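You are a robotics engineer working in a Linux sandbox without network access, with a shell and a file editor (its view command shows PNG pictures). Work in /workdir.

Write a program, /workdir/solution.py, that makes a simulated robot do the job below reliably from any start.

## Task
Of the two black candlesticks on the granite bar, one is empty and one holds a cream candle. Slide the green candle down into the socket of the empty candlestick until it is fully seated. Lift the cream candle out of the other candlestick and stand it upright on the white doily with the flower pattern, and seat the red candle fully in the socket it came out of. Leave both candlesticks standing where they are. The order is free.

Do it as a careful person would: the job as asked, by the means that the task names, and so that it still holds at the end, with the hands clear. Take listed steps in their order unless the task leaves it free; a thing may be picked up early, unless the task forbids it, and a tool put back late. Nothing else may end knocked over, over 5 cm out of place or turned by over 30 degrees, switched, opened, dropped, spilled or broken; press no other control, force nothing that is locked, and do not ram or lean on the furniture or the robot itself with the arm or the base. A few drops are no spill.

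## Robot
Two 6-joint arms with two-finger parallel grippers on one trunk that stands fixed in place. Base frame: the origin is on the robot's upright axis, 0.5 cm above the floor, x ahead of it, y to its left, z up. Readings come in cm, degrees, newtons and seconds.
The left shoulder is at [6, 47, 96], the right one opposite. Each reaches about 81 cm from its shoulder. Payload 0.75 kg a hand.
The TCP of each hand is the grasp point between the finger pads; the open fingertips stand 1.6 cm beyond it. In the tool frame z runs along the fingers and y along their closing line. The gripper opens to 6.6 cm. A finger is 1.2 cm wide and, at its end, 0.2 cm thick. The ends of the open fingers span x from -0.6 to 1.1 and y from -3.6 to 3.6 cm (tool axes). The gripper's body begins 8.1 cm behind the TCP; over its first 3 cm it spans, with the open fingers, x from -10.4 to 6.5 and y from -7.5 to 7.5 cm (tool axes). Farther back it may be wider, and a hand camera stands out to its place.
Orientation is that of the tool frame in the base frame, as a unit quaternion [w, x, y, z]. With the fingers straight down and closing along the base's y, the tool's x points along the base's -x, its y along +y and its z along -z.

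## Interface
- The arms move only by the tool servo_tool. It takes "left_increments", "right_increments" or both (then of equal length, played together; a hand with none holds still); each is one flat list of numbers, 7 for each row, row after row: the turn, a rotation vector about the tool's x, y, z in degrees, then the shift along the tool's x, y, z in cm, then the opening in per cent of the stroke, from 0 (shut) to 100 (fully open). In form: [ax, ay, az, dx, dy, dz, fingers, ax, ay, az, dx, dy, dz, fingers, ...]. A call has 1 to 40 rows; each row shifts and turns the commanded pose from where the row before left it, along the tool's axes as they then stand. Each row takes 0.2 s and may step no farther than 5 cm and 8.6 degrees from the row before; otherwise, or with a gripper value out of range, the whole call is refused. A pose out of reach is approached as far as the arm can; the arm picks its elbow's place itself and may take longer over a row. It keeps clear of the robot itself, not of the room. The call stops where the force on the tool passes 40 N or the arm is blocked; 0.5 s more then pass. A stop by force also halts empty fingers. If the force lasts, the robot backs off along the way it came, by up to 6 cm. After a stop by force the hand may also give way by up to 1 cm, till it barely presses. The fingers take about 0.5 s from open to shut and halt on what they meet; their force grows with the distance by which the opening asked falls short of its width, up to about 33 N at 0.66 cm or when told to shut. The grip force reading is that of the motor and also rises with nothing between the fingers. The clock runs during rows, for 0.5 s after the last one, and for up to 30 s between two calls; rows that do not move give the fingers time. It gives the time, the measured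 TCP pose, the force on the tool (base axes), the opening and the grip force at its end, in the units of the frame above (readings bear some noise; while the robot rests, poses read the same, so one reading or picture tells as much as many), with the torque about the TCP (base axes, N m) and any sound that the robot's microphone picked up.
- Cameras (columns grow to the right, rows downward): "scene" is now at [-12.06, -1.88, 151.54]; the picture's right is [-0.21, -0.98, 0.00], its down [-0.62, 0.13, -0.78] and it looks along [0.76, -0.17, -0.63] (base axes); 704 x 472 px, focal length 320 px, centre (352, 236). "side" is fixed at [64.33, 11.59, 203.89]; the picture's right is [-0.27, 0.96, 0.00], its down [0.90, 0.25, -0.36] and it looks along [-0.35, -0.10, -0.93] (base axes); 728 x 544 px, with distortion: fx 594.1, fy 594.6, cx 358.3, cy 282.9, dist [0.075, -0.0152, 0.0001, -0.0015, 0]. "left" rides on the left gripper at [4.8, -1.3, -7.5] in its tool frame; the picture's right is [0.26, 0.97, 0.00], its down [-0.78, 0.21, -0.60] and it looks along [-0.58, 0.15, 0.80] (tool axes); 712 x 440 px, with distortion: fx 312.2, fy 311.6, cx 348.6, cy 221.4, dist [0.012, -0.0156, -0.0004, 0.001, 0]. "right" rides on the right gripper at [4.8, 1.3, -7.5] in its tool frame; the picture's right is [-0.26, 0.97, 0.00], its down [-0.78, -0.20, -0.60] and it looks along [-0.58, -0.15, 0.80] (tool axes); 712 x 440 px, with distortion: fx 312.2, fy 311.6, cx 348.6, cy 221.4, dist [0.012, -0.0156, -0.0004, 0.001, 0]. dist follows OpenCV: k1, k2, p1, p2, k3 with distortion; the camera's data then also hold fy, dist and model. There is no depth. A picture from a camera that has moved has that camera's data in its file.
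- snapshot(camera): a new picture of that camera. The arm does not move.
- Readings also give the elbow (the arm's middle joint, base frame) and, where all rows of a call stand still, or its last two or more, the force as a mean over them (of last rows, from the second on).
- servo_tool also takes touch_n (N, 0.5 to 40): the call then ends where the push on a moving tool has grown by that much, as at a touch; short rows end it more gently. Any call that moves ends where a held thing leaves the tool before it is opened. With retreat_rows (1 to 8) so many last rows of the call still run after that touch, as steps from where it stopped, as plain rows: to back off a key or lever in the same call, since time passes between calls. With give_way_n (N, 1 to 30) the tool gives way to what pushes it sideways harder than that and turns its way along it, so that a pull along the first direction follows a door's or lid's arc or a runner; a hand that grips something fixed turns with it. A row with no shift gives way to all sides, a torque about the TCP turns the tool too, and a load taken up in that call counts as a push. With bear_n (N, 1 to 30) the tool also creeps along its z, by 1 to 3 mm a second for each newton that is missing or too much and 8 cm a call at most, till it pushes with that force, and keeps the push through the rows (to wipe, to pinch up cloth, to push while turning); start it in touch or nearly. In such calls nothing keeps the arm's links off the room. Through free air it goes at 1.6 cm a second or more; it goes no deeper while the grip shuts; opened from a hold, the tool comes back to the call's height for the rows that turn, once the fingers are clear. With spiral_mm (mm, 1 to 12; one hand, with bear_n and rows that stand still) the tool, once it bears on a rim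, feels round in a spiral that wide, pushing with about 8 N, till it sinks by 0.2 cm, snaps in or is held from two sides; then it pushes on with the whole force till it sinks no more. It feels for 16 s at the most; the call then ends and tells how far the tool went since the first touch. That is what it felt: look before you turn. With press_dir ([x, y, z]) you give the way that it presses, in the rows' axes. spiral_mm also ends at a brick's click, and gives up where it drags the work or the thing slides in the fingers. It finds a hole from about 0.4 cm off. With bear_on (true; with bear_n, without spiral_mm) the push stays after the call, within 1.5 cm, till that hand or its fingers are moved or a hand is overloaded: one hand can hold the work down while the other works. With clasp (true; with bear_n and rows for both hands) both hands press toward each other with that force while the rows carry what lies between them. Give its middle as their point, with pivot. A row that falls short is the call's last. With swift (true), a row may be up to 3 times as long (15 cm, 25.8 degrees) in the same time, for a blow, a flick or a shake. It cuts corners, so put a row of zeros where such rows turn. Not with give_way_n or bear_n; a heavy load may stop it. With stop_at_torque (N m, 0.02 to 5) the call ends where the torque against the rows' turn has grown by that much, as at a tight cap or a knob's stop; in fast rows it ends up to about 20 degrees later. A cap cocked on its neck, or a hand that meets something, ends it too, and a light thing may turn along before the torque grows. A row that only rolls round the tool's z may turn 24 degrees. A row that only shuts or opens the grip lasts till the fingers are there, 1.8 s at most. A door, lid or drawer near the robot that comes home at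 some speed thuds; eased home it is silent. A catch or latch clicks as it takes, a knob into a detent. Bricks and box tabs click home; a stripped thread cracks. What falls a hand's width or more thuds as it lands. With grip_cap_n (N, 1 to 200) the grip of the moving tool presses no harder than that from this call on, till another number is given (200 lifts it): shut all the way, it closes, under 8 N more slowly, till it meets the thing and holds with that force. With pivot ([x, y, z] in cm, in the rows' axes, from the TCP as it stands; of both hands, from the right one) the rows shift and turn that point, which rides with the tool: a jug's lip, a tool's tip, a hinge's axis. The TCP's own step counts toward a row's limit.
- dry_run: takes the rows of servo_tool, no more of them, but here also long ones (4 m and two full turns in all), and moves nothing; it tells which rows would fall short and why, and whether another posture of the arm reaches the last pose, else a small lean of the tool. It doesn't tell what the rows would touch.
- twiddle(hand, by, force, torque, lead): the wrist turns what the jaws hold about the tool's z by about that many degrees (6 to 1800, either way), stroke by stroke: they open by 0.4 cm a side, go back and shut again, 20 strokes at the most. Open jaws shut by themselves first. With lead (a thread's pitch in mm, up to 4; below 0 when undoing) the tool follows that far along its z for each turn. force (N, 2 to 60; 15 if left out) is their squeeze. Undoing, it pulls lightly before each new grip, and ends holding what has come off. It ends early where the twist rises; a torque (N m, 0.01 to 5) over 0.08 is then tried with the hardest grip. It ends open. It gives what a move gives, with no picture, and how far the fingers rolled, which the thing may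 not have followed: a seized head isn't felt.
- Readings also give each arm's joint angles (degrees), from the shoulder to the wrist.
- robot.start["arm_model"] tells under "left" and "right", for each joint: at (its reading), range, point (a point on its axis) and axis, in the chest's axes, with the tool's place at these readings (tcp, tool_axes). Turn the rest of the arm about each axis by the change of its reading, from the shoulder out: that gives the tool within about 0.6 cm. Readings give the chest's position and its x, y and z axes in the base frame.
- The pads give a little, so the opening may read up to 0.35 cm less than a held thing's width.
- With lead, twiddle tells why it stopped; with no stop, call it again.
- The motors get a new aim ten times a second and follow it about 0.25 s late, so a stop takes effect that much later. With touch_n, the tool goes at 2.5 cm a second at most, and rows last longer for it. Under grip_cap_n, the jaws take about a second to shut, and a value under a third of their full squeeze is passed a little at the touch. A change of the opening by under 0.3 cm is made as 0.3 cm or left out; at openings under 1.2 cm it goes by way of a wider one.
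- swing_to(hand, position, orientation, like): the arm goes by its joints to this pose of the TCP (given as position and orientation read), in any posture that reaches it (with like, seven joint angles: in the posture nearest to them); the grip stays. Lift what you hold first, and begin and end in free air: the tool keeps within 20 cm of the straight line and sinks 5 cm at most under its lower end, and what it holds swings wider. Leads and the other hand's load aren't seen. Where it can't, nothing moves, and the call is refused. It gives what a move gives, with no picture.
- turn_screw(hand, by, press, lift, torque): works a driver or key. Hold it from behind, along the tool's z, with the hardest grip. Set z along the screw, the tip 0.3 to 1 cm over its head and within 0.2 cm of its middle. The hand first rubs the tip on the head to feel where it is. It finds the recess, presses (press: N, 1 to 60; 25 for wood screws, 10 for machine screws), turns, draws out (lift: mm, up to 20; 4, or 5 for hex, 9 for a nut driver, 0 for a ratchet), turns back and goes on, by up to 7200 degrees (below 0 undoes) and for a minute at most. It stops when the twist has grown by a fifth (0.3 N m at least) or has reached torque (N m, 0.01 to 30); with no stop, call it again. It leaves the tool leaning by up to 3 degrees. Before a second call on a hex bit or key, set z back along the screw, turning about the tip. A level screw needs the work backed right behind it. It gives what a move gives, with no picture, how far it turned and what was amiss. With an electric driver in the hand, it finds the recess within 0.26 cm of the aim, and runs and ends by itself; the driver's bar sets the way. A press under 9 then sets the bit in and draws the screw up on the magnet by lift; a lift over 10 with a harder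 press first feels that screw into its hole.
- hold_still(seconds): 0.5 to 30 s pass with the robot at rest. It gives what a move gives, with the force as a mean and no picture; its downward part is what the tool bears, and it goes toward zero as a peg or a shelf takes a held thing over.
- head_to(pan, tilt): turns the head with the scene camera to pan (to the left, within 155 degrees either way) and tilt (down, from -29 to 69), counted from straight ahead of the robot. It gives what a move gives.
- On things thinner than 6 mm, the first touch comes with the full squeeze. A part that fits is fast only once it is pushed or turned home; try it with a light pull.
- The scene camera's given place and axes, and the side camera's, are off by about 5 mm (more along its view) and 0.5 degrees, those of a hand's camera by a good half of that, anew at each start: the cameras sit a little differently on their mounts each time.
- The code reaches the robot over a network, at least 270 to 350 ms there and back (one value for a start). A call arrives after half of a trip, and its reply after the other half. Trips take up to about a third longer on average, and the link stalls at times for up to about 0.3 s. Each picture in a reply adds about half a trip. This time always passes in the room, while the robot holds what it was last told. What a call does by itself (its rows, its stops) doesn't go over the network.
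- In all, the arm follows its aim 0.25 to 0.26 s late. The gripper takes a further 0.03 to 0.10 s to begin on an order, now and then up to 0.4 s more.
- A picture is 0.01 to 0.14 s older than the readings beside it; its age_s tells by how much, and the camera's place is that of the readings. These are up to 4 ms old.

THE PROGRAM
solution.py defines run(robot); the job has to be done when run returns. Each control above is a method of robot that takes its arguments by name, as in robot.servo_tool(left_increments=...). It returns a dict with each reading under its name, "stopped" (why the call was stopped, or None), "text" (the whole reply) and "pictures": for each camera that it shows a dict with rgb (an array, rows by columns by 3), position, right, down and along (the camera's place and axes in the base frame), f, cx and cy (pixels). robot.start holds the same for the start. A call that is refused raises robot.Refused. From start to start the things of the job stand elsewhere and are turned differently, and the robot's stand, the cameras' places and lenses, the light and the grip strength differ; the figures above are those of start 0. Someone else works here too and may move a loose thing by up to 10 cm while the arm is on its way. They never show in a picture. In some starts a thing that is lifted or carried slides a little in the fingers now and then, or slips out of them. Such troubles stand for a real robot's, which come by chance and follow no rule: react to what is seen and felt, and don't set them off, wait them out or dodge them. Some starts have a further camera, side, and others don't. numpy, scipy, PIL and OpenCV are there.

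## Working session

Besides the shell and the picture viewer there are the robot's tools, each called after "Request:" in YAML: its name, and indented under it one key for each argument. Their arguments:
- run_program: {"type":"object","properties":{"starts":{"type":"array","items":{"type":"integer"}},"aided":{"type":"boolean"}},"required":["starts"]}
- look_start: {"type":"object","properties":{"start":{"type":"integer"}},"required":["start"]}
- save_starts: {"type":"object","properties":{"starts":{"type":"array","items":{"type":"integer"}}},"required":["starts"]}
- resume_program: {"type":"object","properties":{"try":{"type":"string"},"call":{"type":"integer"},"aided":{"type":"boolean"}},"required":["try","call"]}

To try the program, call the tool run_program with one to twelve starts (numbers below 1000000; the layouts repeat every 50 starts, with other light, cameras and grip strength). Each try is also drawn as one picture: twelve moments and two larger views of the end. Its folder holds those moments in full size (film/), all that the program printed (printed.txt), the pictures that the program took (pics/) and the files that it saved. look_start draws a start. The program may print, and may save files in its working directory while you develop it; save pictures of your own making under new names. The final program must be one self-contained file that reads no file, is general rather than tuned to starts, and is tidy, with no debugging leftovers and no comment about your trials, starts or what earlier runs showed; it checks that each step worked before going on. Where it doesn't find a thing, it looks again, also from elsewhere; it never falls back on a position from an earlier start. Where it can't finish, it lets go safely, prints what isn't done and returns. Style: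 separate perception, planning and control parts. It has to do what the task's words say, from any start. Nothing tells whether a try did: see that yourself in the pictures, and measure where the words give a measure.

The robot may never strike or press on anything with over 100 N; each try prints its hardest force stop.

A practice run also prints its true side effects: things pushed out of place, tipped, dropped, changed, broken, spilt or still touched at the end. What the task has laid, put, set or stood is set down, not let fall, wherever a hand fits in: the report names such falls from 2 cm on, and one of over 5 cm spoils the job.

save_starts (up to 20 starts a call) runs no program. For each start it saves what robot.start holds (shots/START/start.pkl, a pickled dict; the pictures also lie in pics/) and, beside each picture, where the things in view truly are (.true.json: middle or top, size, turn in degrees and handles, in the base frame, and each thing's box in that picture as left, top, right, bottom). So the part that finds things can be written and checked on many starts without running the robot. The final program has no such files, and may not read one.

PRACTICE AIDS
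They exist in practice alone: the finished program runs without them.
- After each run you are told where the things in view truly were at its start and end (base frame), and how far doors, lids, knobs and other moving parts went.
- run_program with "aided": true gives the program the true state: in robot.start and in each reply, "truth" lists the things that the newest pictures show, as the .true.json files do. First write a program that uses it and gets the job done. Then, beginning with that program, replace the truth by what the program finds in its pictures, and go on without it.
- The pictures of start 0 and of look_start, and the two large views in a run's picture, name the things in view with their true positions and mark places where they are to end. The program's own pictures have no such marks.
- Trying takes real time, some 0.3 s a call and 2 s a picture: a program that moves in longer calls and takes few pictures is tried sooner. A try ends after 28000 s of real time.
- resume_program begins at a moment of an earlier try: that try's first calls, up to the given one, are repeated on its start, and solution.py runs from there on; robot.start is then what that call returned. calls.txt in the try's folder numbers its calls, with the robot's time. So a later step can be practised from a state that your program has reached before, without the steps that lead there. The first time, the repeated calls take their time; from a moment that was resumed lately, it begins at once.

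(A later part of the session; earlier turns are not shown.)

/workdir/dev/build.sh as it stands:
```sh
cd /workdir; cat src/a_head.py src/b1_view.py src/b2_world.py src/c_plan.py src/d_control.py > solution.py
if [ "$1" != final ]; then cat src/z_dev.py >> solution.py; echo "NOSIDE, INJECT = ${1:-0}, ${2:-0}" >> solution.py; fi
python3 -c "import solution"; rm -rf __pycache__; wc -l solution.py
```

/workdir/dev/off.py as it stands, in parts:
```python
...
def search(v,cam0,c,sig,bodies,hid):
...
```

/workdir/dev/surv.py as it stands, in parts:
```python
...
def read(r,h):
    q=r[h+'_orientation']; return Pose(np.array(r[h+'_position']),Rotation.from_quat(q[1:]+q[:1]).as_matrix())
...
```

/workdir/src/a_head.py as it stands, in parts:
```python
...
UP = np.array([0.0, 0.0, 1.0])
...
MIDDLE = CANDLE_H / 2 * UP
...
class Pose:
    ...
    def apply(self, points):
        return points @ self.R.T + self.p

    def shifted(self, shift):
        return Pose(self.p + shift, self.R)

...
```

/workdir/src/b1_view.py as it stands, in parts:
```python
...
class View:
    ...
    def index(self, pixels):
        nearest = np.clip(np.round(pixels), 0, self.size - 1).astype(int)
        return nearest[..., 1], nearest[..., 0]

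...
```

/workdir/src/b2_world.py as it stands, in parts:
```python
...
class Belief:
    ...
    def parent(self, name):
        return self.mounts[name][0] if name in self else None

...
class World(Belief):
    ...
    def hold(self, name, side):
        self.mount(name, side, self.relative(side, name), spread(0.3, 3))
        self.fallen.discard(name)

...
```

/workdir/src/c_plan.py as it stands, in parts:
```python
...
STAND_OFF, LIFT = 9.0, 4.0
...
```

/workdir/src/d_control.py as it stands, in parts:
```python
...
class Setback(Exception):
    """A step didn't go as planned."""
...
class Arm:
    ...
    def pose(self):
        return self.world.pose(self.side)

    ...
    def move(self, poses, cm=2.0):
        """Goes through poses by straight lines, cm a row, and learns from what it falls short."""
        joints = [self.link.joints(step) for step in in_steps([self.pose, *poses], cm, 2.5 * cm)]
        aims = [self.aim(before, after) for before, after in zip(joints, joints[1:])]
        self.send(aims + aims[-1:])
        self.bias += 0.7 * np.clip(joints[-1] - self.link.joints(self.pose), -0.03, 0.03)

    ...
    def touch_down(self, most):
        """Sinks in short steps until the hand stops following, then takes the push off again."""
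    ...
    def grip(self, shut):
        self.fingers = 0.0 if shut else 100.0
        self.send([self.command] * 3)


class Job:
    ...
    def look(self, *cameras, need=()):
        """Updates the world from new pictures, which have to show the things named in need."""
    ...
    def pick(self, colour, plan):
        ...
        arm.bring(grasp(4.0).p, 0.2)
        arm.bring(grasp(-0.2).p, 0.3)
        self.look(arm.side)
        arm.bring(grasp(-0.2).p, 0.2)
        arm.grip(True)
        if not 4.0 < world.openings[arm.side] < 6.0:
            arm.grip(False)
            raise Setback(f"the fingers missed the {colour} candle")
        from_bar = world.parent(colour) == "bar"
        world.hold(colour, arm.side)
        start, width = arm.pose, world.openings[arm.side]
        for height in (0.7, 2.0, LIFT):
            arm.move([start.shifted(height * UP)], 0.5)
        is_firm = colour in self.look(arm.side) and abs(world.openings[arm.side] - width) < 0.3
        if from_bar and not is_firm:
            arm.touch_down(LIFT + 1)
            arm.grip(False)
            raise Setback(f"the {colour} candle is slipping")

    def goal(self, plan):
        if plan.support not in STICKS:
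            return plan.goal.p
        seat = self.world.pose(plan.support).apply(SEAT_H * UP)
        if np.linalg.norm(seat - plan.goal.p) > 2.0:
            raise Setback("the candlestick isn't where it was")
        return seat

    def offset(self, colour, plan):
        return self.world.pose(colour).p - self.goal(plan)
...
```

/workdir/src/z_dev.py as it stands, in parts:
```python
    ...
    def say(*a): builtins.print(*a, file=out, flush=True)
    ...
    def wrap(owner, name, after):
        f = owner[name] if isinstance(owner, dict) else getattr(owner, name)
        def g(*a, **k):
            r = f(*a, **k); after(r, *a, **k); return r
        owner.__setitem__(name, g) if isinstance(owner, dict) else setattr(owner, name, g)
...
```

```bash
cd /workdir && cat runs/037_start45200/printed.txt; cat runs/037_start252899/printed.txt; cat src/z_dev.py; sed -n 1,12p runs/037_start45200/calls.txt; ls runs/037_start45200/pics | grep png | sed -n 55,110p | tr '\n' ' '
```

```text
Setback: the green candle stops short of the socket's bottom
Setback: the green candle stops short of the socket's bottom
Setback: the green candle doesn't go into the socket
Setback: the green candle stops short of the socket's bottom
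Setback: the green candle stops short of the socket's bottom
Setback: the green candle doesn't go into the socket
Done: the green and red candles are seated and the cream one stands on the doily.
Setback: the green candle isn't as planned for
Setback: green: not seen where it should be
Setback: the green candle stops short of the socket's bottom
Done: the green and red candles are seated and the cream one stands on the doily.


# ---- development wrapper
_run = run
def run(robot):
    import pickle, traceback, time, builtins
    np.set_printoptions(precision=2, suppress=True, linewidth=200)
    log = []; out = open('dev.txt', 'w'); S = dict(truth=robot.start.get('truth'), n=0, calls=0, clock=0)
    def say(*a): builtins.print(*a, file=out, flush=True)
    def loud(*a): say('##', *a); builtins.print('[%d]' % S['calls'], *a)
    globals()['print'] = loud
    def slim(r):
        r = dict(r); r.pop('text', None)
        r['pictures'] = {c: {k: v for k, v in p.items() if k != 'rgb'} for c, p in (r.get('pictures') or {}).items()}
        if 'truth' in r: r['truth'] = [t for t in r['truth'] if 'magnet' not in t['name']]
        return r
    class Spy:
        Refused = robot.Refused
        start = robot.start if not NOSIDE else {**robot.start, 'pictures': {c: p for c, p in robot.start['pictures'].items() if c != 'side'}}
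        def __getattr__(self, name):
            def call(**k):
                r = getattr(robot, name)(**k); S['calls'] += 1
                log.append((name, k, slim(r))); S['truth'] = r.get('truth'); S['clock'] = r.get('clock', S['clock'])
                extra = [l for l in r.get('text', '').split('\n') if 'heard' in l.lower()]
                if extra: loud('SOUND', extra)
                for h in SIDES:
                    if h + '_wrist_force' in r: S[h] = np.linalg.norm(r[h + '_wrist_force'])
                return r
            return call
    def wrap(owner, name, after):
        f = owner[name] if isinstance(owner, dict) else getattr(owner, name)
        def g(*a, **k):
            r = f(*a, **k); after(r, *a, **k); return r
        owner.__setitem__(name, g) if isinstance(owner, dict) else setattr(owner, name, g)
    Q = []
    wrap(World, 'match', lambda q, w, shot, name: q is not None and Q.append('%s/%s %.2f' % (name[:2], shot.eye[:2], q)))
    def tracked(seen, w, shots, *a, **k):
        say('LOOK %d call %d t=%.0f' % (S['n'], S['calls'], S['clock']), ', '.join(Q[:24])); Q.clear()
        if S['truth']:
            e = []
            for n in w.things():
                P = w.pose(n); p = P.apply((SEAT_H if n in STICKS else 2.75) * UP)
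                T = [t for t in S['truth'] if t['name'] == ('candlestick socket' if n in STICKS else 'votive candle')]
                if not T: continue
                t = min(T, key=lambda t: np.linalg.norm(t.get('top', t.get('centre')) - p))
                e.append('%s%s' % (n[:2], p - t.get('top', t.get('centre'))) + (' tilt %.0f/%d' % (np.degrees(np.arccos(min(1, P.R[2, 2]))), t['tilt']) if n in CANDLES and (w.parent(n) != 'bar' or t['tilt'] or P.R[2, 2] < 0.9) else ''))
            for c in CANDLES:
                if w.parent(c) in SIDES:
                    C = [np.array(t['centre']) for t in S['truth'] if t['name'] == 'votive candle']; K = [np.array(t['top']) for t in S['truth'] if t['name'] == 'candlestick socket']
                    if C and K:
                        C = min(C, key=lambda p: np.linalg.norm(p - w.pose(c).p)); K = min(K, key=lambda p: np.linalg.norm(p - C))
                        if np.linalg.norm((C - K)[:2]) < 2: e.append('TRUE%s' % (C - K - 2.75 * UP))
            say('     err', ' '.join(e), [(t['centre'], t['tilt']) for t in S['truth'] if t['name'] == 'votive candle'] if w.missing() else '')
        for n in CANDLES:
            if w.parent(n) in SIDES:
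                r = w.relative(n, w.parent(n)); say('     held', r.p, 'pitch %.1f roll %.1f' % tuple(np.degrees(np.arcsin(-r.R[2, :0:-1]))), [w.relative(s, n).p - SEAT_H * UP for s in STICKS if s in w and np.linalg.norm(w.relative(s, n).p[:2]) < 3])
            elif w.parent(n) in STICKS and n in (seen or ()): say('     seated', n, w.relative(w.parent(n), n).p - SEAT_H * UP)
        for sh in shots:
            v = sh.view; im = np.uint8((v.tone * 15.9).clip(0, 255))[:, :, ::-1].copy(); im[~sh.free, 0] = 150
            for n in w.things():
                for p in v.outline(Body(n, w.relative(sh.eye, n)), w.depth_map(sh, n) > w.depth(sh, n, w.pose(n).p))[1]:
                    cv2.circle(im, tuple(np.round(p * 4).astype(int).tolist()), 4, (0, 255, 255) if seen is None or n in seen else (0, 0, 255), -1, shift=2)
            im = im[v.MARGIN:-v.MARGIN, v.MARGIN:-v.MARGIN]
            cv2.imwrite('o%03d_%s.jpg' % (S['n'], sh.eye[:2]), im[::-1, ::-1] if sh.eye[0] in 'lr' else im)
        log.append(('state', S['n'], (w.x.copy(), w.P.astype(float), {n: (m[0], m[1].p, m[1].R) for n, m in w.mounts.items()}, dict(w.joints), dict(w.openings)))); S['n'] += 1
    wrap(World, 'track', tracked); wrap(World, 'survey', tracked)
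    wrap(Arm, 'move', lambda r, a, poses, *x, **k: say('   move', S['calls'], a.side[0], len(poses), 'to', poses[-1].p.round(1), 'off', a.pose.p - poses[-1].p, ''.join('-0+'[int(b) + 1] for b in a.ways), 'F%.0f' % S[a.side]))
    wrap(Arm, 'trim', lambda r, a, point, shift: say('   trim', S['calls'], shift, off(a)))
    def off(a): return [a.world.relative(s, n).p - SEAT_H * UP for n in [a.world.load(a.side)] for s in STICKS if n and s in a.world and np.linalg.norm(a.world.relative(s, n).p[:2]) < 3] or a.pose.p
    wrap(Arm, 'sink', lambda r, a, cm: say('   sink', S['calls'], '%.2f' % cm, off(a), ''.join('-0+'[int(b) + 1] for b in a.ways), 'F%.0f' % S[a.side]))
    wrap(Job, 'poise', lambda *a: say('   poised'))
    wrap(Arm, 'grip', lambda r, a, shut: say('   grip', shut, a.world.openings[a.side]))
    hp = lambda R: np.degrees([np.arctan2(-R[0, 1], R[1, 1]), np.arctan2(-R[2, 2], -R[2, 0])]).round()
    wrap(globals(), 'plan_transfer', lambda p, w, c, *a, **k: say('PLAN', c, p.side, 'cost %.2f' % p.cost, hp(p.take), hp(p.put), p.support, p.goal.p, 'axes', p.source.R[:, 2], p.goal.R[:, 2]))
    wrap(Router, 'route', lambda r, ro, *a, **k: say('   route', 'inset %.0f' % min(ro.world.inset(p.p) for p in r[1]) if ro.load is not None else '', 'risk %.2f' % r[0]))
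    if INJECT >= 100:
        rnd = np.random.default_rng(int(robot.start['pictures']['scene']['rgb'].sum()) + INJECT)
        due = {'green', 'red'}
        plain = Job.line_up
        def faulty(j, c, plan):
            a = j.arms[plan.side]
            if c in due:
                due.discard(c); shift = rnd.uniform(0.9, 1.6) * level_directions(1)[rnd.integers(360)] + rnd.uniform(1, 4) * UP
                a.move([a.pose.shifted(shift)], 0.5)
                a.fingers = 100.0; a.send([a.command] * 3); a.move([a.pose.shifted(-5 * a.pose.R[:, 2])]); a.grip(True)
                raise Setback('INJECTED drop of %s at %s' % (c, shift))
            return plain(j, c, plan)
        Job.line_up = faulty
    elif INJECT:
        rnd = np.random.default_rng(int(robot.start['pictures']['scene']['rgb'].sum()) + INJECT)
        due = {c: (rnd.uniform(0.05, 0.8), rnd.uniform(5, 35)) for c in rnd.choice(CANDLES, 2, replace=False)}
        plain = Arm.move
        def faulty(a, poses, *x, **k):
            c = a.world.load(a.side)
            if c in due and len(poses) > 4:
                share, tilt = due.pop(c); way = in_steps([a.pose, *poses], 1.9, 4.9); n = 1 + int(share * len(way))
                plain(a, way[:n] + [way[n].twisted(np.r_[0, 0, 0, np.radians(tilt) * unit(way[n].R @ np.r_[0, 0.5 * rnd.standard_normal(), rnd.standard_normal()])], way[n].p)])
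                a.fingers = 100.0; a.send([a.command] * 2); a.grip(True); plain(a, [way[n]])
                raise Setback('INJECTED drop of %s at %s' % (c, way[n].p.round()))
            plain(a, poses, *x, **k)
        Arm.move = faulty
    log.append(('start', {}, slim(robot.start)))
    t0 = time.process_time()
    try:
        _run(Spy())
    except Exception:
        loud(traceback.format_exc())
        raise
    finally:
        loud('end t=%.0f cpu=%.0f' % (S['clock'], time.process_time() - t0))
        pickle.dump(log, open('log.pkl', 'wb'))
1 0.2 s snapshot
2 0.8 s snapshot
3 10.9 s servo_tool
4 15.1 s servo_tool
5 15.4 s snapshot
6 15.9 s snapshot
7 20.5 s servo_tool
8 20.8 s snapshot
9 23.6 s servo_tool
10 23.9 s snapshot
11 25.8 s servo_tool
12 28.4 s servo_tool
165_left.png 169_left.png 174_left.png 177_left.png 178_scene.png 181_left.png 187_left.png 194_left.png 197_left.png 201_right.png 202_scene.png 204_right.png 206_right.png 210_right.png 216_right.png 218_right.png 219_scene.png 222_right.png 226_right.png 233_right.png 236_right.png 238_right.png 239_left.png 240_scene.png 241_side.png 
```

```bash
cd /workdir && ls runs/037_start45200/pics | grep png | sed -n 14,58p | tr '\n' ' '; python3 - <<'E'
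import cv2, glob, numpy as np
fs=[f for f in sorted(glob.glob('runs/037_start45200/pics/*_left.png')) if 56<=int(f.split('/')[-1][:3])<=140]
ims=[]
for f in fs:
    im=cv2.imread(f)[::-1,::-1].copy(); im=cv2.resize(im,(356,220),interpolation=cv2.INTER_AREA); cv2.putText(im,f.split('/')[-1][:3],(3,18),0,0.6,(0,255,255),2); ims.append(im)
while len(ims)%4: ims.append(0*ims[0])
cv2.imwrite('dev/m.png',np.vstack([np.hstack(ims[i:i+4]) for i in range(0,len(ims),4)]))
E
```

```text
027_scene.png 030_right.png 043_right.png 047_left.png 048_scene.png 050_left.png 053_left.png 056_left.png 063_left.png 066_left.png 067_scene.png 070_left.png 073_left.png 074_scene.png 075_side.png 078_left.png 079_scene.png 082_left.png 088_left.png 094_left.png 097_left.png 101_left.png 106_left.png 110_left.png 112_left.png 113_scene.png 114_side.png 116_left.png 117_scene.png 120_left.png 122_left.png 128_left.png 131_left.png 138_left.png 144_left.png 147_left.png 150_left.png 151_scene.png 154_left.png 161_left.png 163_left.png 165_left.png 169_left.png 174_left.png 177_left.png 
```

View /workdir/dev/m.png

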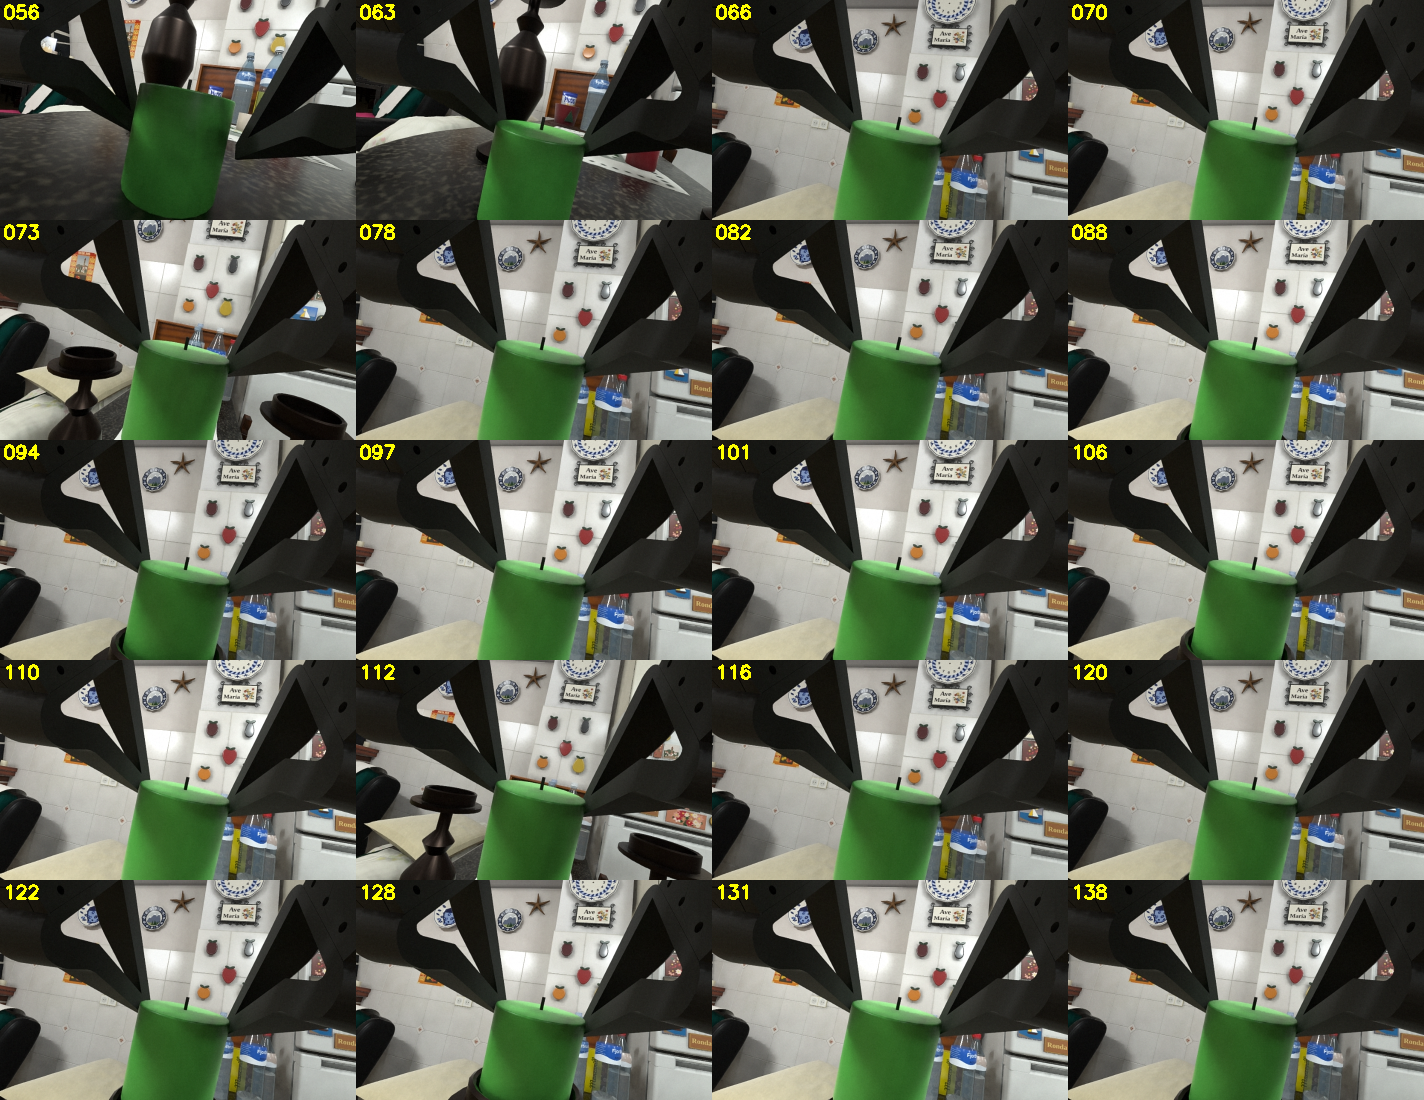

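```bash
cd /workdir && python3 - <<'E'
import glob,re,numpy as np
rows=[]
for f in sorted(glob.glob('runs/0[23]*/dev.txt')):
    L=open(f).read().split('\n')
    cur=None
    for l in L:
        if l.startswith('PLAN'):
            if cur and cur['held']: rows.append(cur)
            cur=dict(f=f.split('/')[1],plan=l[:60],held=[],short=0,stick='candlestick' in l,up='axes [0. 0. 1.]' in l,lost=0)
        elif cur is None: continue
        elif l.strip().startswith('held'):
            v=np.array(re.search(r'\[(.*?)\]',l).group(1).split(),float); cur['held'].append((*v,float(re.search(r'pitch (\S+)',l).group(1))))
        elif 'stops short' in l: cur['short']+=1
        elif 'left the fingers' in l or 'leaves' in l: cur['lost']+=1
    if cur and cur['held']: rows.append(cur)
rows=[r for r in rows if r['stick'] and r['up']]
z0=np.array([r['held'][0][2] for r in rows]); zm=np.array([max(h[2] for h in r['held']) for r in rows]); sh=np.array([r['short'] for r in rows])
print(len(rows), np.percentile(z0,[0,5,50,90,95,99,100]).round(2))
for lo,hi in ((0,4.1),(4.1,4.4),(4.4,4.7),(4.7,5.0),(5.0,9)):
    m=(zm>=lo)&(zm<hi); print(lo,hi,'first',((z0>=lo)&(z0<hi)).sum(),'max',m.sum(),'with short',(sh[m]>0).sum())
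for r,z in zip(rows,zm):
    if z>4.5: print(r['f'],r['plan'],'z',[h[2] for h in r['held']][:5],'r',[round(np.hypot(*h[:2]),1) for h in r['held']][:3],'short',r['short'])
E
```

```text
43 [3.5  3.6  3.74 3.85 3.9  4.08 4.2 ]
0 4.1 first 42 max 38 with short 0
4.1 4.4 first 1 max 4 with short 0
4.4 4.7 first 0 max 1 with short 0
4.7 5.0 first 0 max 0 with short 0
5.0 9 first 0 max 0 with short 0
036_start133 PLAN red right cost 0.02 [54. 46.] [48. 46.] second candlest z [np.float64(4.2), np.float64(4.2), np.float64(4.5), np.float64(4.54), np.float64(4.55)] r [np.float64(0.2), np.float64(0.2), np.float64(0.2)] short 0
```

```bash
cd /workdir && ls runs/*/dev.txt | wc -l; python3 - <<'E'
import glob,re,numpy as np
rows=[]
for f in sorted(glob.glob('runs/*/dev.txt')):
    L=open(f).read().split('\n')
    cur=None
    for l in L:
        if l.startswith('PLAN'):
            if cur and cur['held']: rows.append(cur)
            m=re.search(r'axes \[(.*?)\]',l)
            cur=dict(f=f.split('/')[1],plan=l[:60],held=[],short=0,stick='candlestick' in l or 'stick' in l,up=(not m) or float(m.group(1).split()[2])>0.9,lost=0)
        elif cur is None: continue
        elif l.strip().startswith('held') and 'pitch' in l:
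            v=np.array(re.search(r'\[(.*?)\]',l).group(1).split(),float); cur['held'].append((*v.tolist(),float(re.search(r'pitch (\S+)',l).group(1))))
        elif 'stops short' in l: cur['short']+=1
        elif 'Setback' in l and ('left the' in l or 'leaves' in l): cur['lost']+=1
    if cur and cur['held']: rows.append(cur)
rows=[r for r in rows if r['stick'] and r['up']]
z0=np.array([r['held'][0][2] for r in rows]); zm=np.array([max(h[2] for h in r['held']) for r in rows]); sh=np.array([r['short'] for r in rows])
print(len(rows), np.percentile(z0,[0,5,50,90,95,99,100]).round(2))
for lo,hi in ((0,4.1),(4.1,4.4),(4.4,4.7),(4.7,5.0),(5.0,9)):
    m=(zm>=lo)&(zm<hi); print(lo,hi,'first',((z0>=lo)&(z0<hi)).sum(),'max',m.sum(),'with short',(sh[m]>0).sum())
for r,z in zip(rows,zm):
    if z>4.4: print(r['f'],r['plan'][5:],'z',[h[2] for h in r['held']][:5],'r',[round(float(np.hypot(*h[:2])),1) for h in r['held']][:3],'short',r['short'],'lost',r['lost'])
E
```

```text
62
135 [3.5  3.6  3.74 3.9  4.1  5.68 6.05]
0 4.1 first 128 max 116 with short 0
4.1 4.4 first 1 max 9 with short 0
4.4 4.7 first 2 max 6 with short 0
4.7 5.0 first 1 max 0 with short 0
5.0 9 first 3 max 4 with short 0
012_start15 green right cost 1.38 [30. 26.] [42. 26.] first candles z [3.76, 4.18, 4.5, 4.49] r [0.1, 0.2, 0.3] short 0 lost 0
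012_start15 green right cost 1.49 [-12.  26.] [42. 26.] first candl z [5.0, 5.02, 5.02, 5.05] r [0.2, 0.2, 0.2] short 0 lost 0
012_start15 green right cost 1.59 [72. 26.] [48. 26.] first candles z [6.03] r [0.5] short 0 lost 0
012_start29 green left cost 2.17 [-66.  46.] [-42.  46.] first cand z [4.05, 4.37, 4.43, 4.45, 4.44] r [0.1, 0.2, 0.1] short 0 lost 0
012_start29 green left cost 0.65 [-42.  47.] [-42.  50.] first cand z [4.92, 5.57, 5.65, 5.67, 5.88] r [0.1, 0.8, 0.4] short 0 lost 0
014_start15 green right cost 1.92 [-6. 26.] [42. 26.] first candles z [4.46] r [0.1] short 0 lost 1
014_start16 green left cost 0.77 [-96.  38.] [-36.  38.] first cand z [3.92, 4.56, 4.56, 4.56, 4.58] r [0.3, 0.5, 0.4] short 0 lost 0
016_start22 green left cost 0.09 [-36.  34.] [-42.  34.] first cand z [4.47] r [0.3] short 0 lost 1
018_start33 green left cost 0.07 [-78.  42.] [-36.  42.] first cand z [6.05, 6.31, 6.36, 6.26, 6.87] r [0.4, 0.3, 0.4] short 0 lost 0
036_start133 red right cost 0.02 [54. 46.] [48. 46.] second candlest z [4.2, 4.2, 4.5, 4.54, 4.55] r [0.2, 0.2, 0.2] short 0 lost 0
```

```bash
cd /workdir && python3 - <<'E'
s=open('src/d_control.py').read()
old=s[s.index('        from_bar = world.parent(colour) == "bar"\n'):s.index('    def goal(self, plan):')]
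new='''        from_bar = world.parent(colour) == "bar"
        if not self.lift(colour, arm) and from_bar:
            arm.touch_down(LIFT + 1)
            arm.grip(False)
            raise Setback(f"the {colour} candle is slipping")

    def lift(self, colour, arm):
        """Lifts the gripped candle clear of its support, and tells whether it still sits in the fingers as it did."""
        world = self.world

        def hang():
            return arm.pose.p[2] - world.pose(colour).apply(MIDDLE)[2]

        world.hold(colour, arm.side)
        start, width, hung = arm.pose, world.openings[arm.side], hang()
        for height in (0.7, 2.0, LIFT):
            arm.move([start.shifted(height * UP)], 0.5)
        return colour in self.look(arm.side) and abs(world.openings[arm.side] - width) < 0.3 and hang() < hung + 0.6

'''
s=s.replace(old,new)
open('src/d_control.py','w').write(s)
z=open('src/z_dev.py').read()
z=z.replace("    wrap(Job, 'poise',", "    wrap(Job, 'lift', lambda r, j, c, a: say('   lifted', r, 'hang %.2f' % (a.pose.p[2] - j.world.pose(c).apply(MIDDLE)[2])))\n    wrap(World, 'hold', lambda r, w, c, s: say('   hung %.2f' % (w.pose(s).p[2] - w.pose(c).apply(MIDDLE)[2])))\n    wrap(Job, 'poise',")
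open('src/z_dev.py','w').write(z)
E
bash dev/build.sh 0; awk 'length>120' src/d_control.py
```

```text
1640 solution.py
```

Request:
run_program:
  starts: [45200,103022,311819,615795,133]

```text
start 45200: the program ran to its end; ended at 303 s after 161 calls; force stops 0; side effects: none; picture: runs/038_start45200/film.png
truly, at the start (base frame, cm): votive candle middle [38.5, 12.2, 90.0], turned -164.0 degrees; candlestick socket top [52.7, 11.6, 112.4], turned 58.0 degrees; votive candle middle [36.3, -10.7, 115.2], turned 125.0 degrees; lace doily middle [68.4, -14.0, 87.3], its own corners [[43.9, -14.4, 87.3], [75.2, -36.2, 87.4], [91.9, -13.9, 87.3], [60.6, 7.9, 87.3]], 100% lying open; votive candle middle [54.0, -16.5, 90.1], turned -39.0 degrees; candlestick socket top [36.3, -10.7, 112.4], turned 125.0 degrees; round magnet middle [60.7, -69.7, 122.5], turned -129.0 degrees; souvenir magnet middle [65.2, -64.4, 118.0], turned -129.0 degrees; candlestick middle [36.3, -10.7, 100.6], turned 125.0 degrees; village magnet middle [65.8, -63.6, 127.6], turned -129.0 degrees; round magnet middle [60.6, -69.7, 133.1], turned -129.0 degrees; flower magnet middle [55.8, -76.1, 132.1], turned -129.0 degrees; village magnet middle [70.9, -57.4, 122.8], turned -129.0 degrees; village magnet middle [65.2, -64.4, 134.7], turned -129.0 degrees; village magnet middle [69.9, -58.3, 132.0], turned -129.0 degrees
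truly, at the end (base frame, cm): votive candle middle [52.7, 11.7, 115.2], turned -134.0 degrees; candlestick socket top [52.7, 11.6, 112.4], turned 58.0 degrees; votive candle middle [71.1, -16.3, 90.1], turned 121.0 degrees; lace doily middle [68.4, -14.0, 87.3], its own corners [[43.9, -14.4, 87.3], [75.2, -36.2, 87.4], [91.9, -13.9, 87.3], [60.6, 7.9, 87.3]], 100% lying open; votive candle middle [36.4, -10.8, 115.2], turned -39.0 degrees; candlestick socket top [36.3, -10.7, 112.4], turned 125.0 degrees; candlestick middle [36.3, -10.7, 100.6], turned 125.0 degrees
[65] Setback: the green candle is slipping
[84] Setback: stopped in row 6 (left hand): the held thing left the tool; the commanded pose is now the measured one
[161] Done: the green and red candles are seated and the cream one stands on the doily.
[161] end t=301 cpu=48

start 103022: the program ran to its end; ended at 199 s after 110 calls; force stops 0; side effects: none; picture: runs/038_start103022/film.png
truly, at the start (base frame, cm): votive candle middle [36.1, -6.2, 89.1], turned 168.0 degrees; candlestick socket top [49.0, 5.4, 111.5], turned -163.0 degrees; votive candle middle [43.1, -17.6, 114.3], turned -42.0 degrees; lace doily middle [69.4, -25.1, 86.4], its own corners [[44.9, -24.3, 86.4], [75.1, -47.7, 86.5], [92.9, -26.2, 86.4], [62.7, -2.9, 86.4]], 100% lying open; votive candle middle [54.9, -26.9, 89.2], turned -42.0 degrees; candlestick socket top [43.1, -17.6, 111.5], turned -42.0 degrees; candlestick middle [43.1, -17.6, 99.7], turned -42.0 degrees; souvenir magnet middle [63.6, -75.3, 117.1], turned -132.0 degrees
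truly, at the end (base frame, cm): votive candle middle [49.0, 5.5, 114.3], turned 165.0 degrees; candlestick socket top [49.0, 5.4, 111.5], turned -162.0 degrees; votive candle middle [72.0, -27.9, 89.2], turned -49.0 degrees; lace doily middle [69.4, -25.1, 86.4], its own corners [[44.9, -24.3, 86.4], [75.1, -47.7, 86.5], [92.9, -26.2, 86.4], [62.7, -2.9, 86.4]], 100% lying open; votive candle middle [43.1, -17.8, 114.3], turned -62.0 degrees; candlestick socket top [43.1, -17.6, 111.5], turned -42.0 degrees; candlestick middle [43.1, -17.6, 99.7], turned -42.0 degrees
[110] Done: the green and red candles are seated and the cream one stands on the doily.
[110] end t=197 cpu=28

start 311819: the program ran to its end; ended at 372 s after 182 calls; force stops 0; side effects: none; picture: runs/038_start311819/film.png
truly, at the start (base frame, cm): votive candle middle [45.8, 7.4, 90.0], turned -100.0 degrees; candlestick socket top [63.2, 12.2, 112.4], turned 138.0 degrees; votive candle middle [46.4, -8.7, 115.2], turned -49.0 degrees; lace doily middle [71.6, -19.3, 87.3], its own corners [[47.4, -15.6, 87.3], [74.5, -42.4, 87.4], [94.8, -23.3, 87.3], [67.7, 3.6, 87.3]], 100% lying open; votive candle middle [57.0, -19.3, 90.1], turned -49.0 degrees; candlestick socket top [46.4, -8.7, 112.4], turned -49.0 degrees; souvenir magnet middle [59.7, -68.5, 118.1], turned -139.0 degrees; village magnet middle [60.5, -67.8, 127.6], turned -139.0 degrees; village magnet middle [66.6, -62.5, 122.8], turned -139.0 degrees; village magnet middle [65.4, -63.3, 132.0], turned -139.0 degrees; candlestick middle [46.4, -8.7, 100.6], turned -49.0 degrees
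truly, at the end (base frame, cm): votive candle middle [63.1, 12.1, 115.2], turned -111.0 degrees; candlestick socket top [63.2, 12.2, 112.4], turned 138.0 degrees; votive candle middle [72.1, -24.4, 90.1], turned -44.0 degrees; lace doily middle [71.6, -19.3, 87.3], its own corners [[47.4, -15.6, 87.3], [74.5, -42.4, 87.4], [94.8, -23.3, 87.3], [67.7, 3.6, 87.3]], 100% lying open; votive candle middle [46.3, -8.8, 115.2], turned -55.0 degrees; candlestick socket top [46.4, -8.7, 112.4], turned -49.0 degrees; village magnet middle [60.5, -67.8, 127.6], turned -139.0 degrees; souvenir magnet middle [59.7, -68.5, 118.1], turned -139.0 degrees; village magnet middle [65.4, -63.3, 132.0], turned -139.0 degrees; village magnet middle [66.6, -62.5, 122.8], turned -139.0 degrees
[41] Setback: the green candle isn't as planned for
[52] Setback: stopped in row 6 (left hand): the held thing left the tool; the commanded pose is now the measured one
[71] Setback: stopped in row 6 (left hand): the held thing left the tool; the commanded pose is now the measured one
[100] Setback: the green candle is slipping
[182] Done: the green and red candles are seated and the cream one stands on the doily.
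[182] end t=369 cpu=63

start 615795: the program ran to its end; ended at 197 s after 104 calls; force stops 0; side effects: none; picture: runs/038_start615795/film.png
truly, at the start (base frame, cm): votive candle middle [25.4, -0.7, 90.2], turned -52.0 degrees; candlestick socket top [37.7, 4.6, 112.6], turned -32.0 degrees; votive candle middle [29.8, -10.1, 115.4], turned -77.0 degrees; lace doily middle [60.5, -22.1, 87.5], its own corners [[36.5, -17.3, 87.5], [62.4, -45.3, 87.6], [83.5, -27.1, 87.5], [57.6, 0.9, 87.5]], 100% lying open; votive candle middle [45.9, -21.4, 90.3], turned -51.0 degrees; candlestick socket top [29.8, -10.1, 112.6], turned -77.0 degrees; souvenir magnet middle [46.5, -70.7, 118.2], turned -141.0 degrees; village magnet middle [53.6, -65.0, 123.0], turned -141.0 degrees; round magnet middle [41.0, -74.8, 122.7], turned -141.0 degrees; flower magnet middle [34.9, -80.0, 117.5], turned -141.0 degrees; village magnet middle [52.4, -65.7, 132.2], turned -141.0 degrees; flower magnet middle [35.1, -79.8, 123.3], turned -141.0 degrees; flower magnet middle [34.8, -80.0, 132.3], turned -141.0 degrees; village magnet middle [54.1, -64.4, 138.8], turned -141.0 degrees; lid middle [69.1, -46.4, 121.3], turned -91.0 degrees; candlestick middle [29.8, -10.1, 100.8], turned -77.0 degrees
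truly, at the end (base frame, cm): votive candle middle [37.6, 4.7, 115.4], turned -62.0 degrees; candlestick socket top [37.7, 4.6, 112.6], turned -32.0 degrees; votive candle middle [60.9, -21.6, 90.3], turned -69.0 degrees; lace doily middle [60.5, -22.1, 87.5], its own corners [[36.5, -17.3, 87.5], [62.4, -45.3, 87.6], [83.5, -27.1, 87.5], [57.6, 0.9, 87.5]], 100% lying open; votive candle middle [29.7, -10.1, 115.4], turned -45.0 degrees; candlestick socket top [29.8, -10.1, 112.6], turned -77.0 degrees; village magnet middle [53.6, -65.0, 123.0], turned -141.0 degrees; village magnet middle [52.4, -65.7, 132.2], turned -141.0 degrees; souvenir magnet middle [46.5, -70.7, 118.2], turned -141.0 degrees; round magnet middle [41.0, -74.8, 122.7], turned -141.0 degrees; village magnet middle [54.1, -64.4, 138.8], turned -141.0 degrees; candlestick middle [29.8, -10.1, 100.8], turned -77.0 degrees; flower magnet middle [35.1, -79.8, 123.3], turned -141.0 degrees; flower magnet middle [52.1, -66.2, 146.5], turned -141.0 degrees; flower magnet middle [34.8, -80.0, 132.3], turned -141.0 degrees; lid middle [69.1, -46.4, 121.3], turned -91.0 degrees
[104] Done: the green and red candles are seated and the cream one stands on the doily.
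[104] end t=195 cpu=27

start 133: the program ran to its end; ended at 208 s after 112 calls; force stops 0; side effects: none; picture: runs/038_start133/film.png
truly, at the start (base frame, cm): votive candle middle [30.4, -6.4, 90.0], turned 10.0 degrees; candlestick socket top [51.7, 11.4, 112.4], turned 174.0 degrees; votive candle middle [40.8, -9.5, 115.2], turned -42.0 degrees; lace doily middle [67.1, -17.0, 87.3], its own corners [[42.6, -16.2, 87.3], [72.8, -39.6, 87.4], [90.6, -18.2, 87.3], [60.5, 5.2, 87.3]], 100% lying open; votive candle middle [52.6, -18.8, 90.1], turned -42.0 degrees; candlestick socket top [40.8, -9.5, 112.4], turned -42.0 degrees; souvenir magnet middle [61.2, -67.3, 118.0], turned -132.0 degrees; flower magnet middle [51.3, -78.3, 117.3], turned -132.0 degrees; village magnet middle [61.9, -66.5, 127.6], turned -132.0 degrees; village magnet middle [67.3, -60.5, 122.8], turned -132.0 degrees; round magnet middle [56.4, -72.3, 133.1], turned -132.0 degrees; round magnet middle [46.2, -83.6, 123.7], turned -132.0 degrees; flower magnet middle [51.2, -78.4, 132.1], turned -132.0 degrees; village magnet middle [61.2, -67.2, 134.7], turned -132.0 degrees; village magnet middle [66.2, -61.4, 132.0], turned -132.0 degrees; round magnet middle [42.7, -87.6, 118.6], turned -132.0 degrees
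truly, at the end (base frame, cm): votive candle middle [51.6, 11.4, 115.2], turned 17.0 degrees; candlestick socket top [51.7, 11.4, 112.4], turned 174.0 degrees; votive candle middle [70.2, -19.2, 90.1], turned -60.0 degrees; lace doily middle [67.1, -17.0, 87.3], its own corners [[42.6, -16.2, 87.3], [72.8, -39.6, 87.4], [90.6, -18.2, 87.3], [60.5, 5.2, 87.3]], 100% lying open; votive candle middle [40.7, -9.6, 115.2], turned -49.0 degrees; candlestick socket top [40.8, -9.5, 112.4], turned -42.0 degrees; candlestick middle [40.8, -9.5, 100.6], turned -42.0 degrees; village magnet middle [61.9, -66.5, 127.6], turned -132.0 degrees; souvenir magnet middle [61.2, -67.3, 118.0], turned -132.0 degrees; village magnet middle [61.2, -67.2, 134.7], turned -132.0 degrees; village magnet middle [66.2, -61.4, 132.0], turned -132.0 degrees; village magnet middle [67.3, -60.5, 122.8], turned -132.0 degrees; candlestick middle [51.7, 11.4, 100.6], turned 174.0 degrees
[112] Done: the green and red candles are seated and the cream one stands on the doily.
[112] end t=206 cpu=28
```

```bash
cd /workdir && for s in 45200 311819 103022 615795 133; do echo == $s; grep -E "hung|lifted|grip True|##|PLAN" runs/038_start$s/dev.txt | cut -c1-130; done
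```

```text
== 45200
PLAN cream right cost 0.38 [48. 34.] [42. 34.] bar [ 71.24 -16.35  87.76] axes [0. 0. 1.] [0. 0. 1.]
   grip True 5.23
   hung 1.09
   lifted True hang 1.09
PLAN green left cost 0.08 [-24.  38.] [-36.  38.] second candlestick [ 53.18  11.33 112.81] axes [0. 0. 1.] [0. 0. 1.]
   grip True 5.23
   hung 1.14
   lifted False hang 1.83
## Setback: the green candle is slipping
PLAN green left cost 0.07 [-24.  38.] [-36.  38.] second candlestick [ 53.08  11.18 112.6 ] axes [0. 0. 1.] [0. 0. 1.]
   grip True 5.21
   hung 0.99
## Setback: stopped in row 6 (left hand): the held thing left the tool; the commanded pose is now the measured one
PLAN green left cost 0.04 [-72.  34.] [-36.  34.] second candlestick [ 53.09  11.17 112.59] axes [0. 0. 1.] [0. 0. 1.]
   grip True 5.23
   hung 1.18
   lifted True hang 1.15
PLAN red right cost 0.02 [48. 50.] [48. 50.] first candlestick [ 36.67 -11.12 112.54] axes [0. 0. 1.] [0. 0. 1.]
   grip True 5.23
   hung 0.91
   lifted True hang 0.90
## Done: the green and red candles are seated and the cream one stands on the doily.
## end t=301 cpu=48
== 311819
PLAN cream right cost 0.37 [42. 34.] [48. 34.] bar [ 71.62 -23.96  87.23] axes [0. 0. 1.] [0. 0. 1.]
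   grip True 5.24
   hung 0.97
   lifted True hang 0.96
PLAN green left cost 0.89 [-12.  26.] [-30.  26.] first candlestick [ 62.82  12.38 112.22] axes [0. 0. 1.] [0. 0. 1.]
## Setback: the green candle isn't as planned for
PLAN green left cost 1.02 [-84.  26.] [-30.  26.] first candlestick [ 63.11  12.15 112.23] axes [0. 0. 1.] [0. 0. 1.]
   grip True 5.15
   hung 1.10
## Setback: stopped in row 6 (left hand): the held thing left the tool; the commanded pose is now the measured one
PLAN green left cost 1.02 [-84.  26.] [-30.  26.] first candlestick [ 63.05  12.05 112.53] axes [0. 0. 1.] [0. 0. 1.]
   grip True 5.21
   hung 0.96
## Setback: stopped in row 6 (left hand): the held thing left the tool; the commanded pose is now the measured one
PLAN green left cost 1.15 [-84.  26.] [-30.  26.] first candlestick [ 63.06  12.   112.52] axes [0. 0. 1.] [0. 0. 1.]
   grip True 5.15
   hung 0.99
   lifted False hang 2.30
## Setback: the green candle is slipping
PLAN green left cost 1.40 [-18.  26.] [-30.  26.] first candlestick [ 63.1   11.95 112.66] axes [0. 0. 1.] [0. 0. 1.]
   grip True 5.24
   hung 1.00
   lifted True hang 0.98
PLAN red right cost 0.04 [48. 46.] [42. 46.] second candlestick [ 46.31  -8.86 112.67] axes [0. 0. 1.] [0. 0. 1.]
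   grip True 5.24
   hung 0.87
   lifted True hang 0.87
## Done: the green and red candles are seated and the cream one stands on the doily.
## end t=369 cpu=63
== 103022
PLAN cream right cost 0.18 [36. 46.] [30. 46.] bar [ 72.06 -27.57  86.22] axes [0. 0. 1.] [0. 0. 1.]
   grip True 5.22
   hung 1.08
   lifted True hang 1.05
PLAN green left cost 0.07 [-36.  38.] [-42.  38.] second candlestick [ 49.06   5.34 111.69] axes [0. 0. 1.] [0. 0. 1.]
   grip True 5.22
   hung 1.02
   lifted True hang 1.23
PLAN red right cost 0.05 [54. 46.] [36. 46.] first candlestick [ 43.06 -17.52 111.56] axes [0. 0. 1.] [0. 0. 1.]
   grip True 5.22
   hung 1.03
   lifted True hang 1.03
## Done: the green and red candles are seated and the cream one stands on the doily.
## end t=197 cpu=28
== 615795
PLAN cream right cost 0.10 [60. 50.] [66. 50.] bar [ 60.   -22.    87.47] axes [0. 0. 1.] [0. 0. 1.]
   grip True 5.24
   hung 0.99
   lifted True hang 0.99
PLAN green left cost 0.04 [-42.  46.] [-54.  46.] first candlestick [ 37.53   4.34 112.64] axes [0. 0. 1.] [0. 0. 1.]
   grip True 5.24
   hung 1.04
   lifted True hang 1.04
PLAN red right cost 0.03 [54. 50.] [60. 50.] second candlestick [ 29.65 -10.27 112.65] axes [0. 0. 1.] [0. 0. 1.]
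   grip True 5.26
   hung 1.08
   lifted True hang 1.07
## Done: the green and red candles are seated and the cream one stands on the doily.
## end t=195 cpu=27
== 133
PLAN cream right cost 0.17 [48. 42.] [30. 42.] bar [ 70.15 -19.46  87.33] axes [0. 0. 1.] [0. 0. 1.]
   grip True 5.2
   hung 0.96
   lifted True hang 0.93
PLAN green left cost 0.06 [-42.  38.] [-36.  38.] first candlestick [ 51.95  11.33 112.63] axes [0. 0. 1.] [0. 0. 1.]
   grip True 5.2
   hung 1.01
   lifted True hang 1.02
PLAN red right cost 0.02 [54. 46.] [48. 46.] second candlestick [ 40.81  -9.75 112.9 ] axes [0. 0. 1.] [0. 0. 1.]
   grip True 5.24
   hung 0.82
   lifted True hang 0.85
## Done: the green and red candles are seated and the cream one stands on the doily.
## end t=206 cpu=28
```

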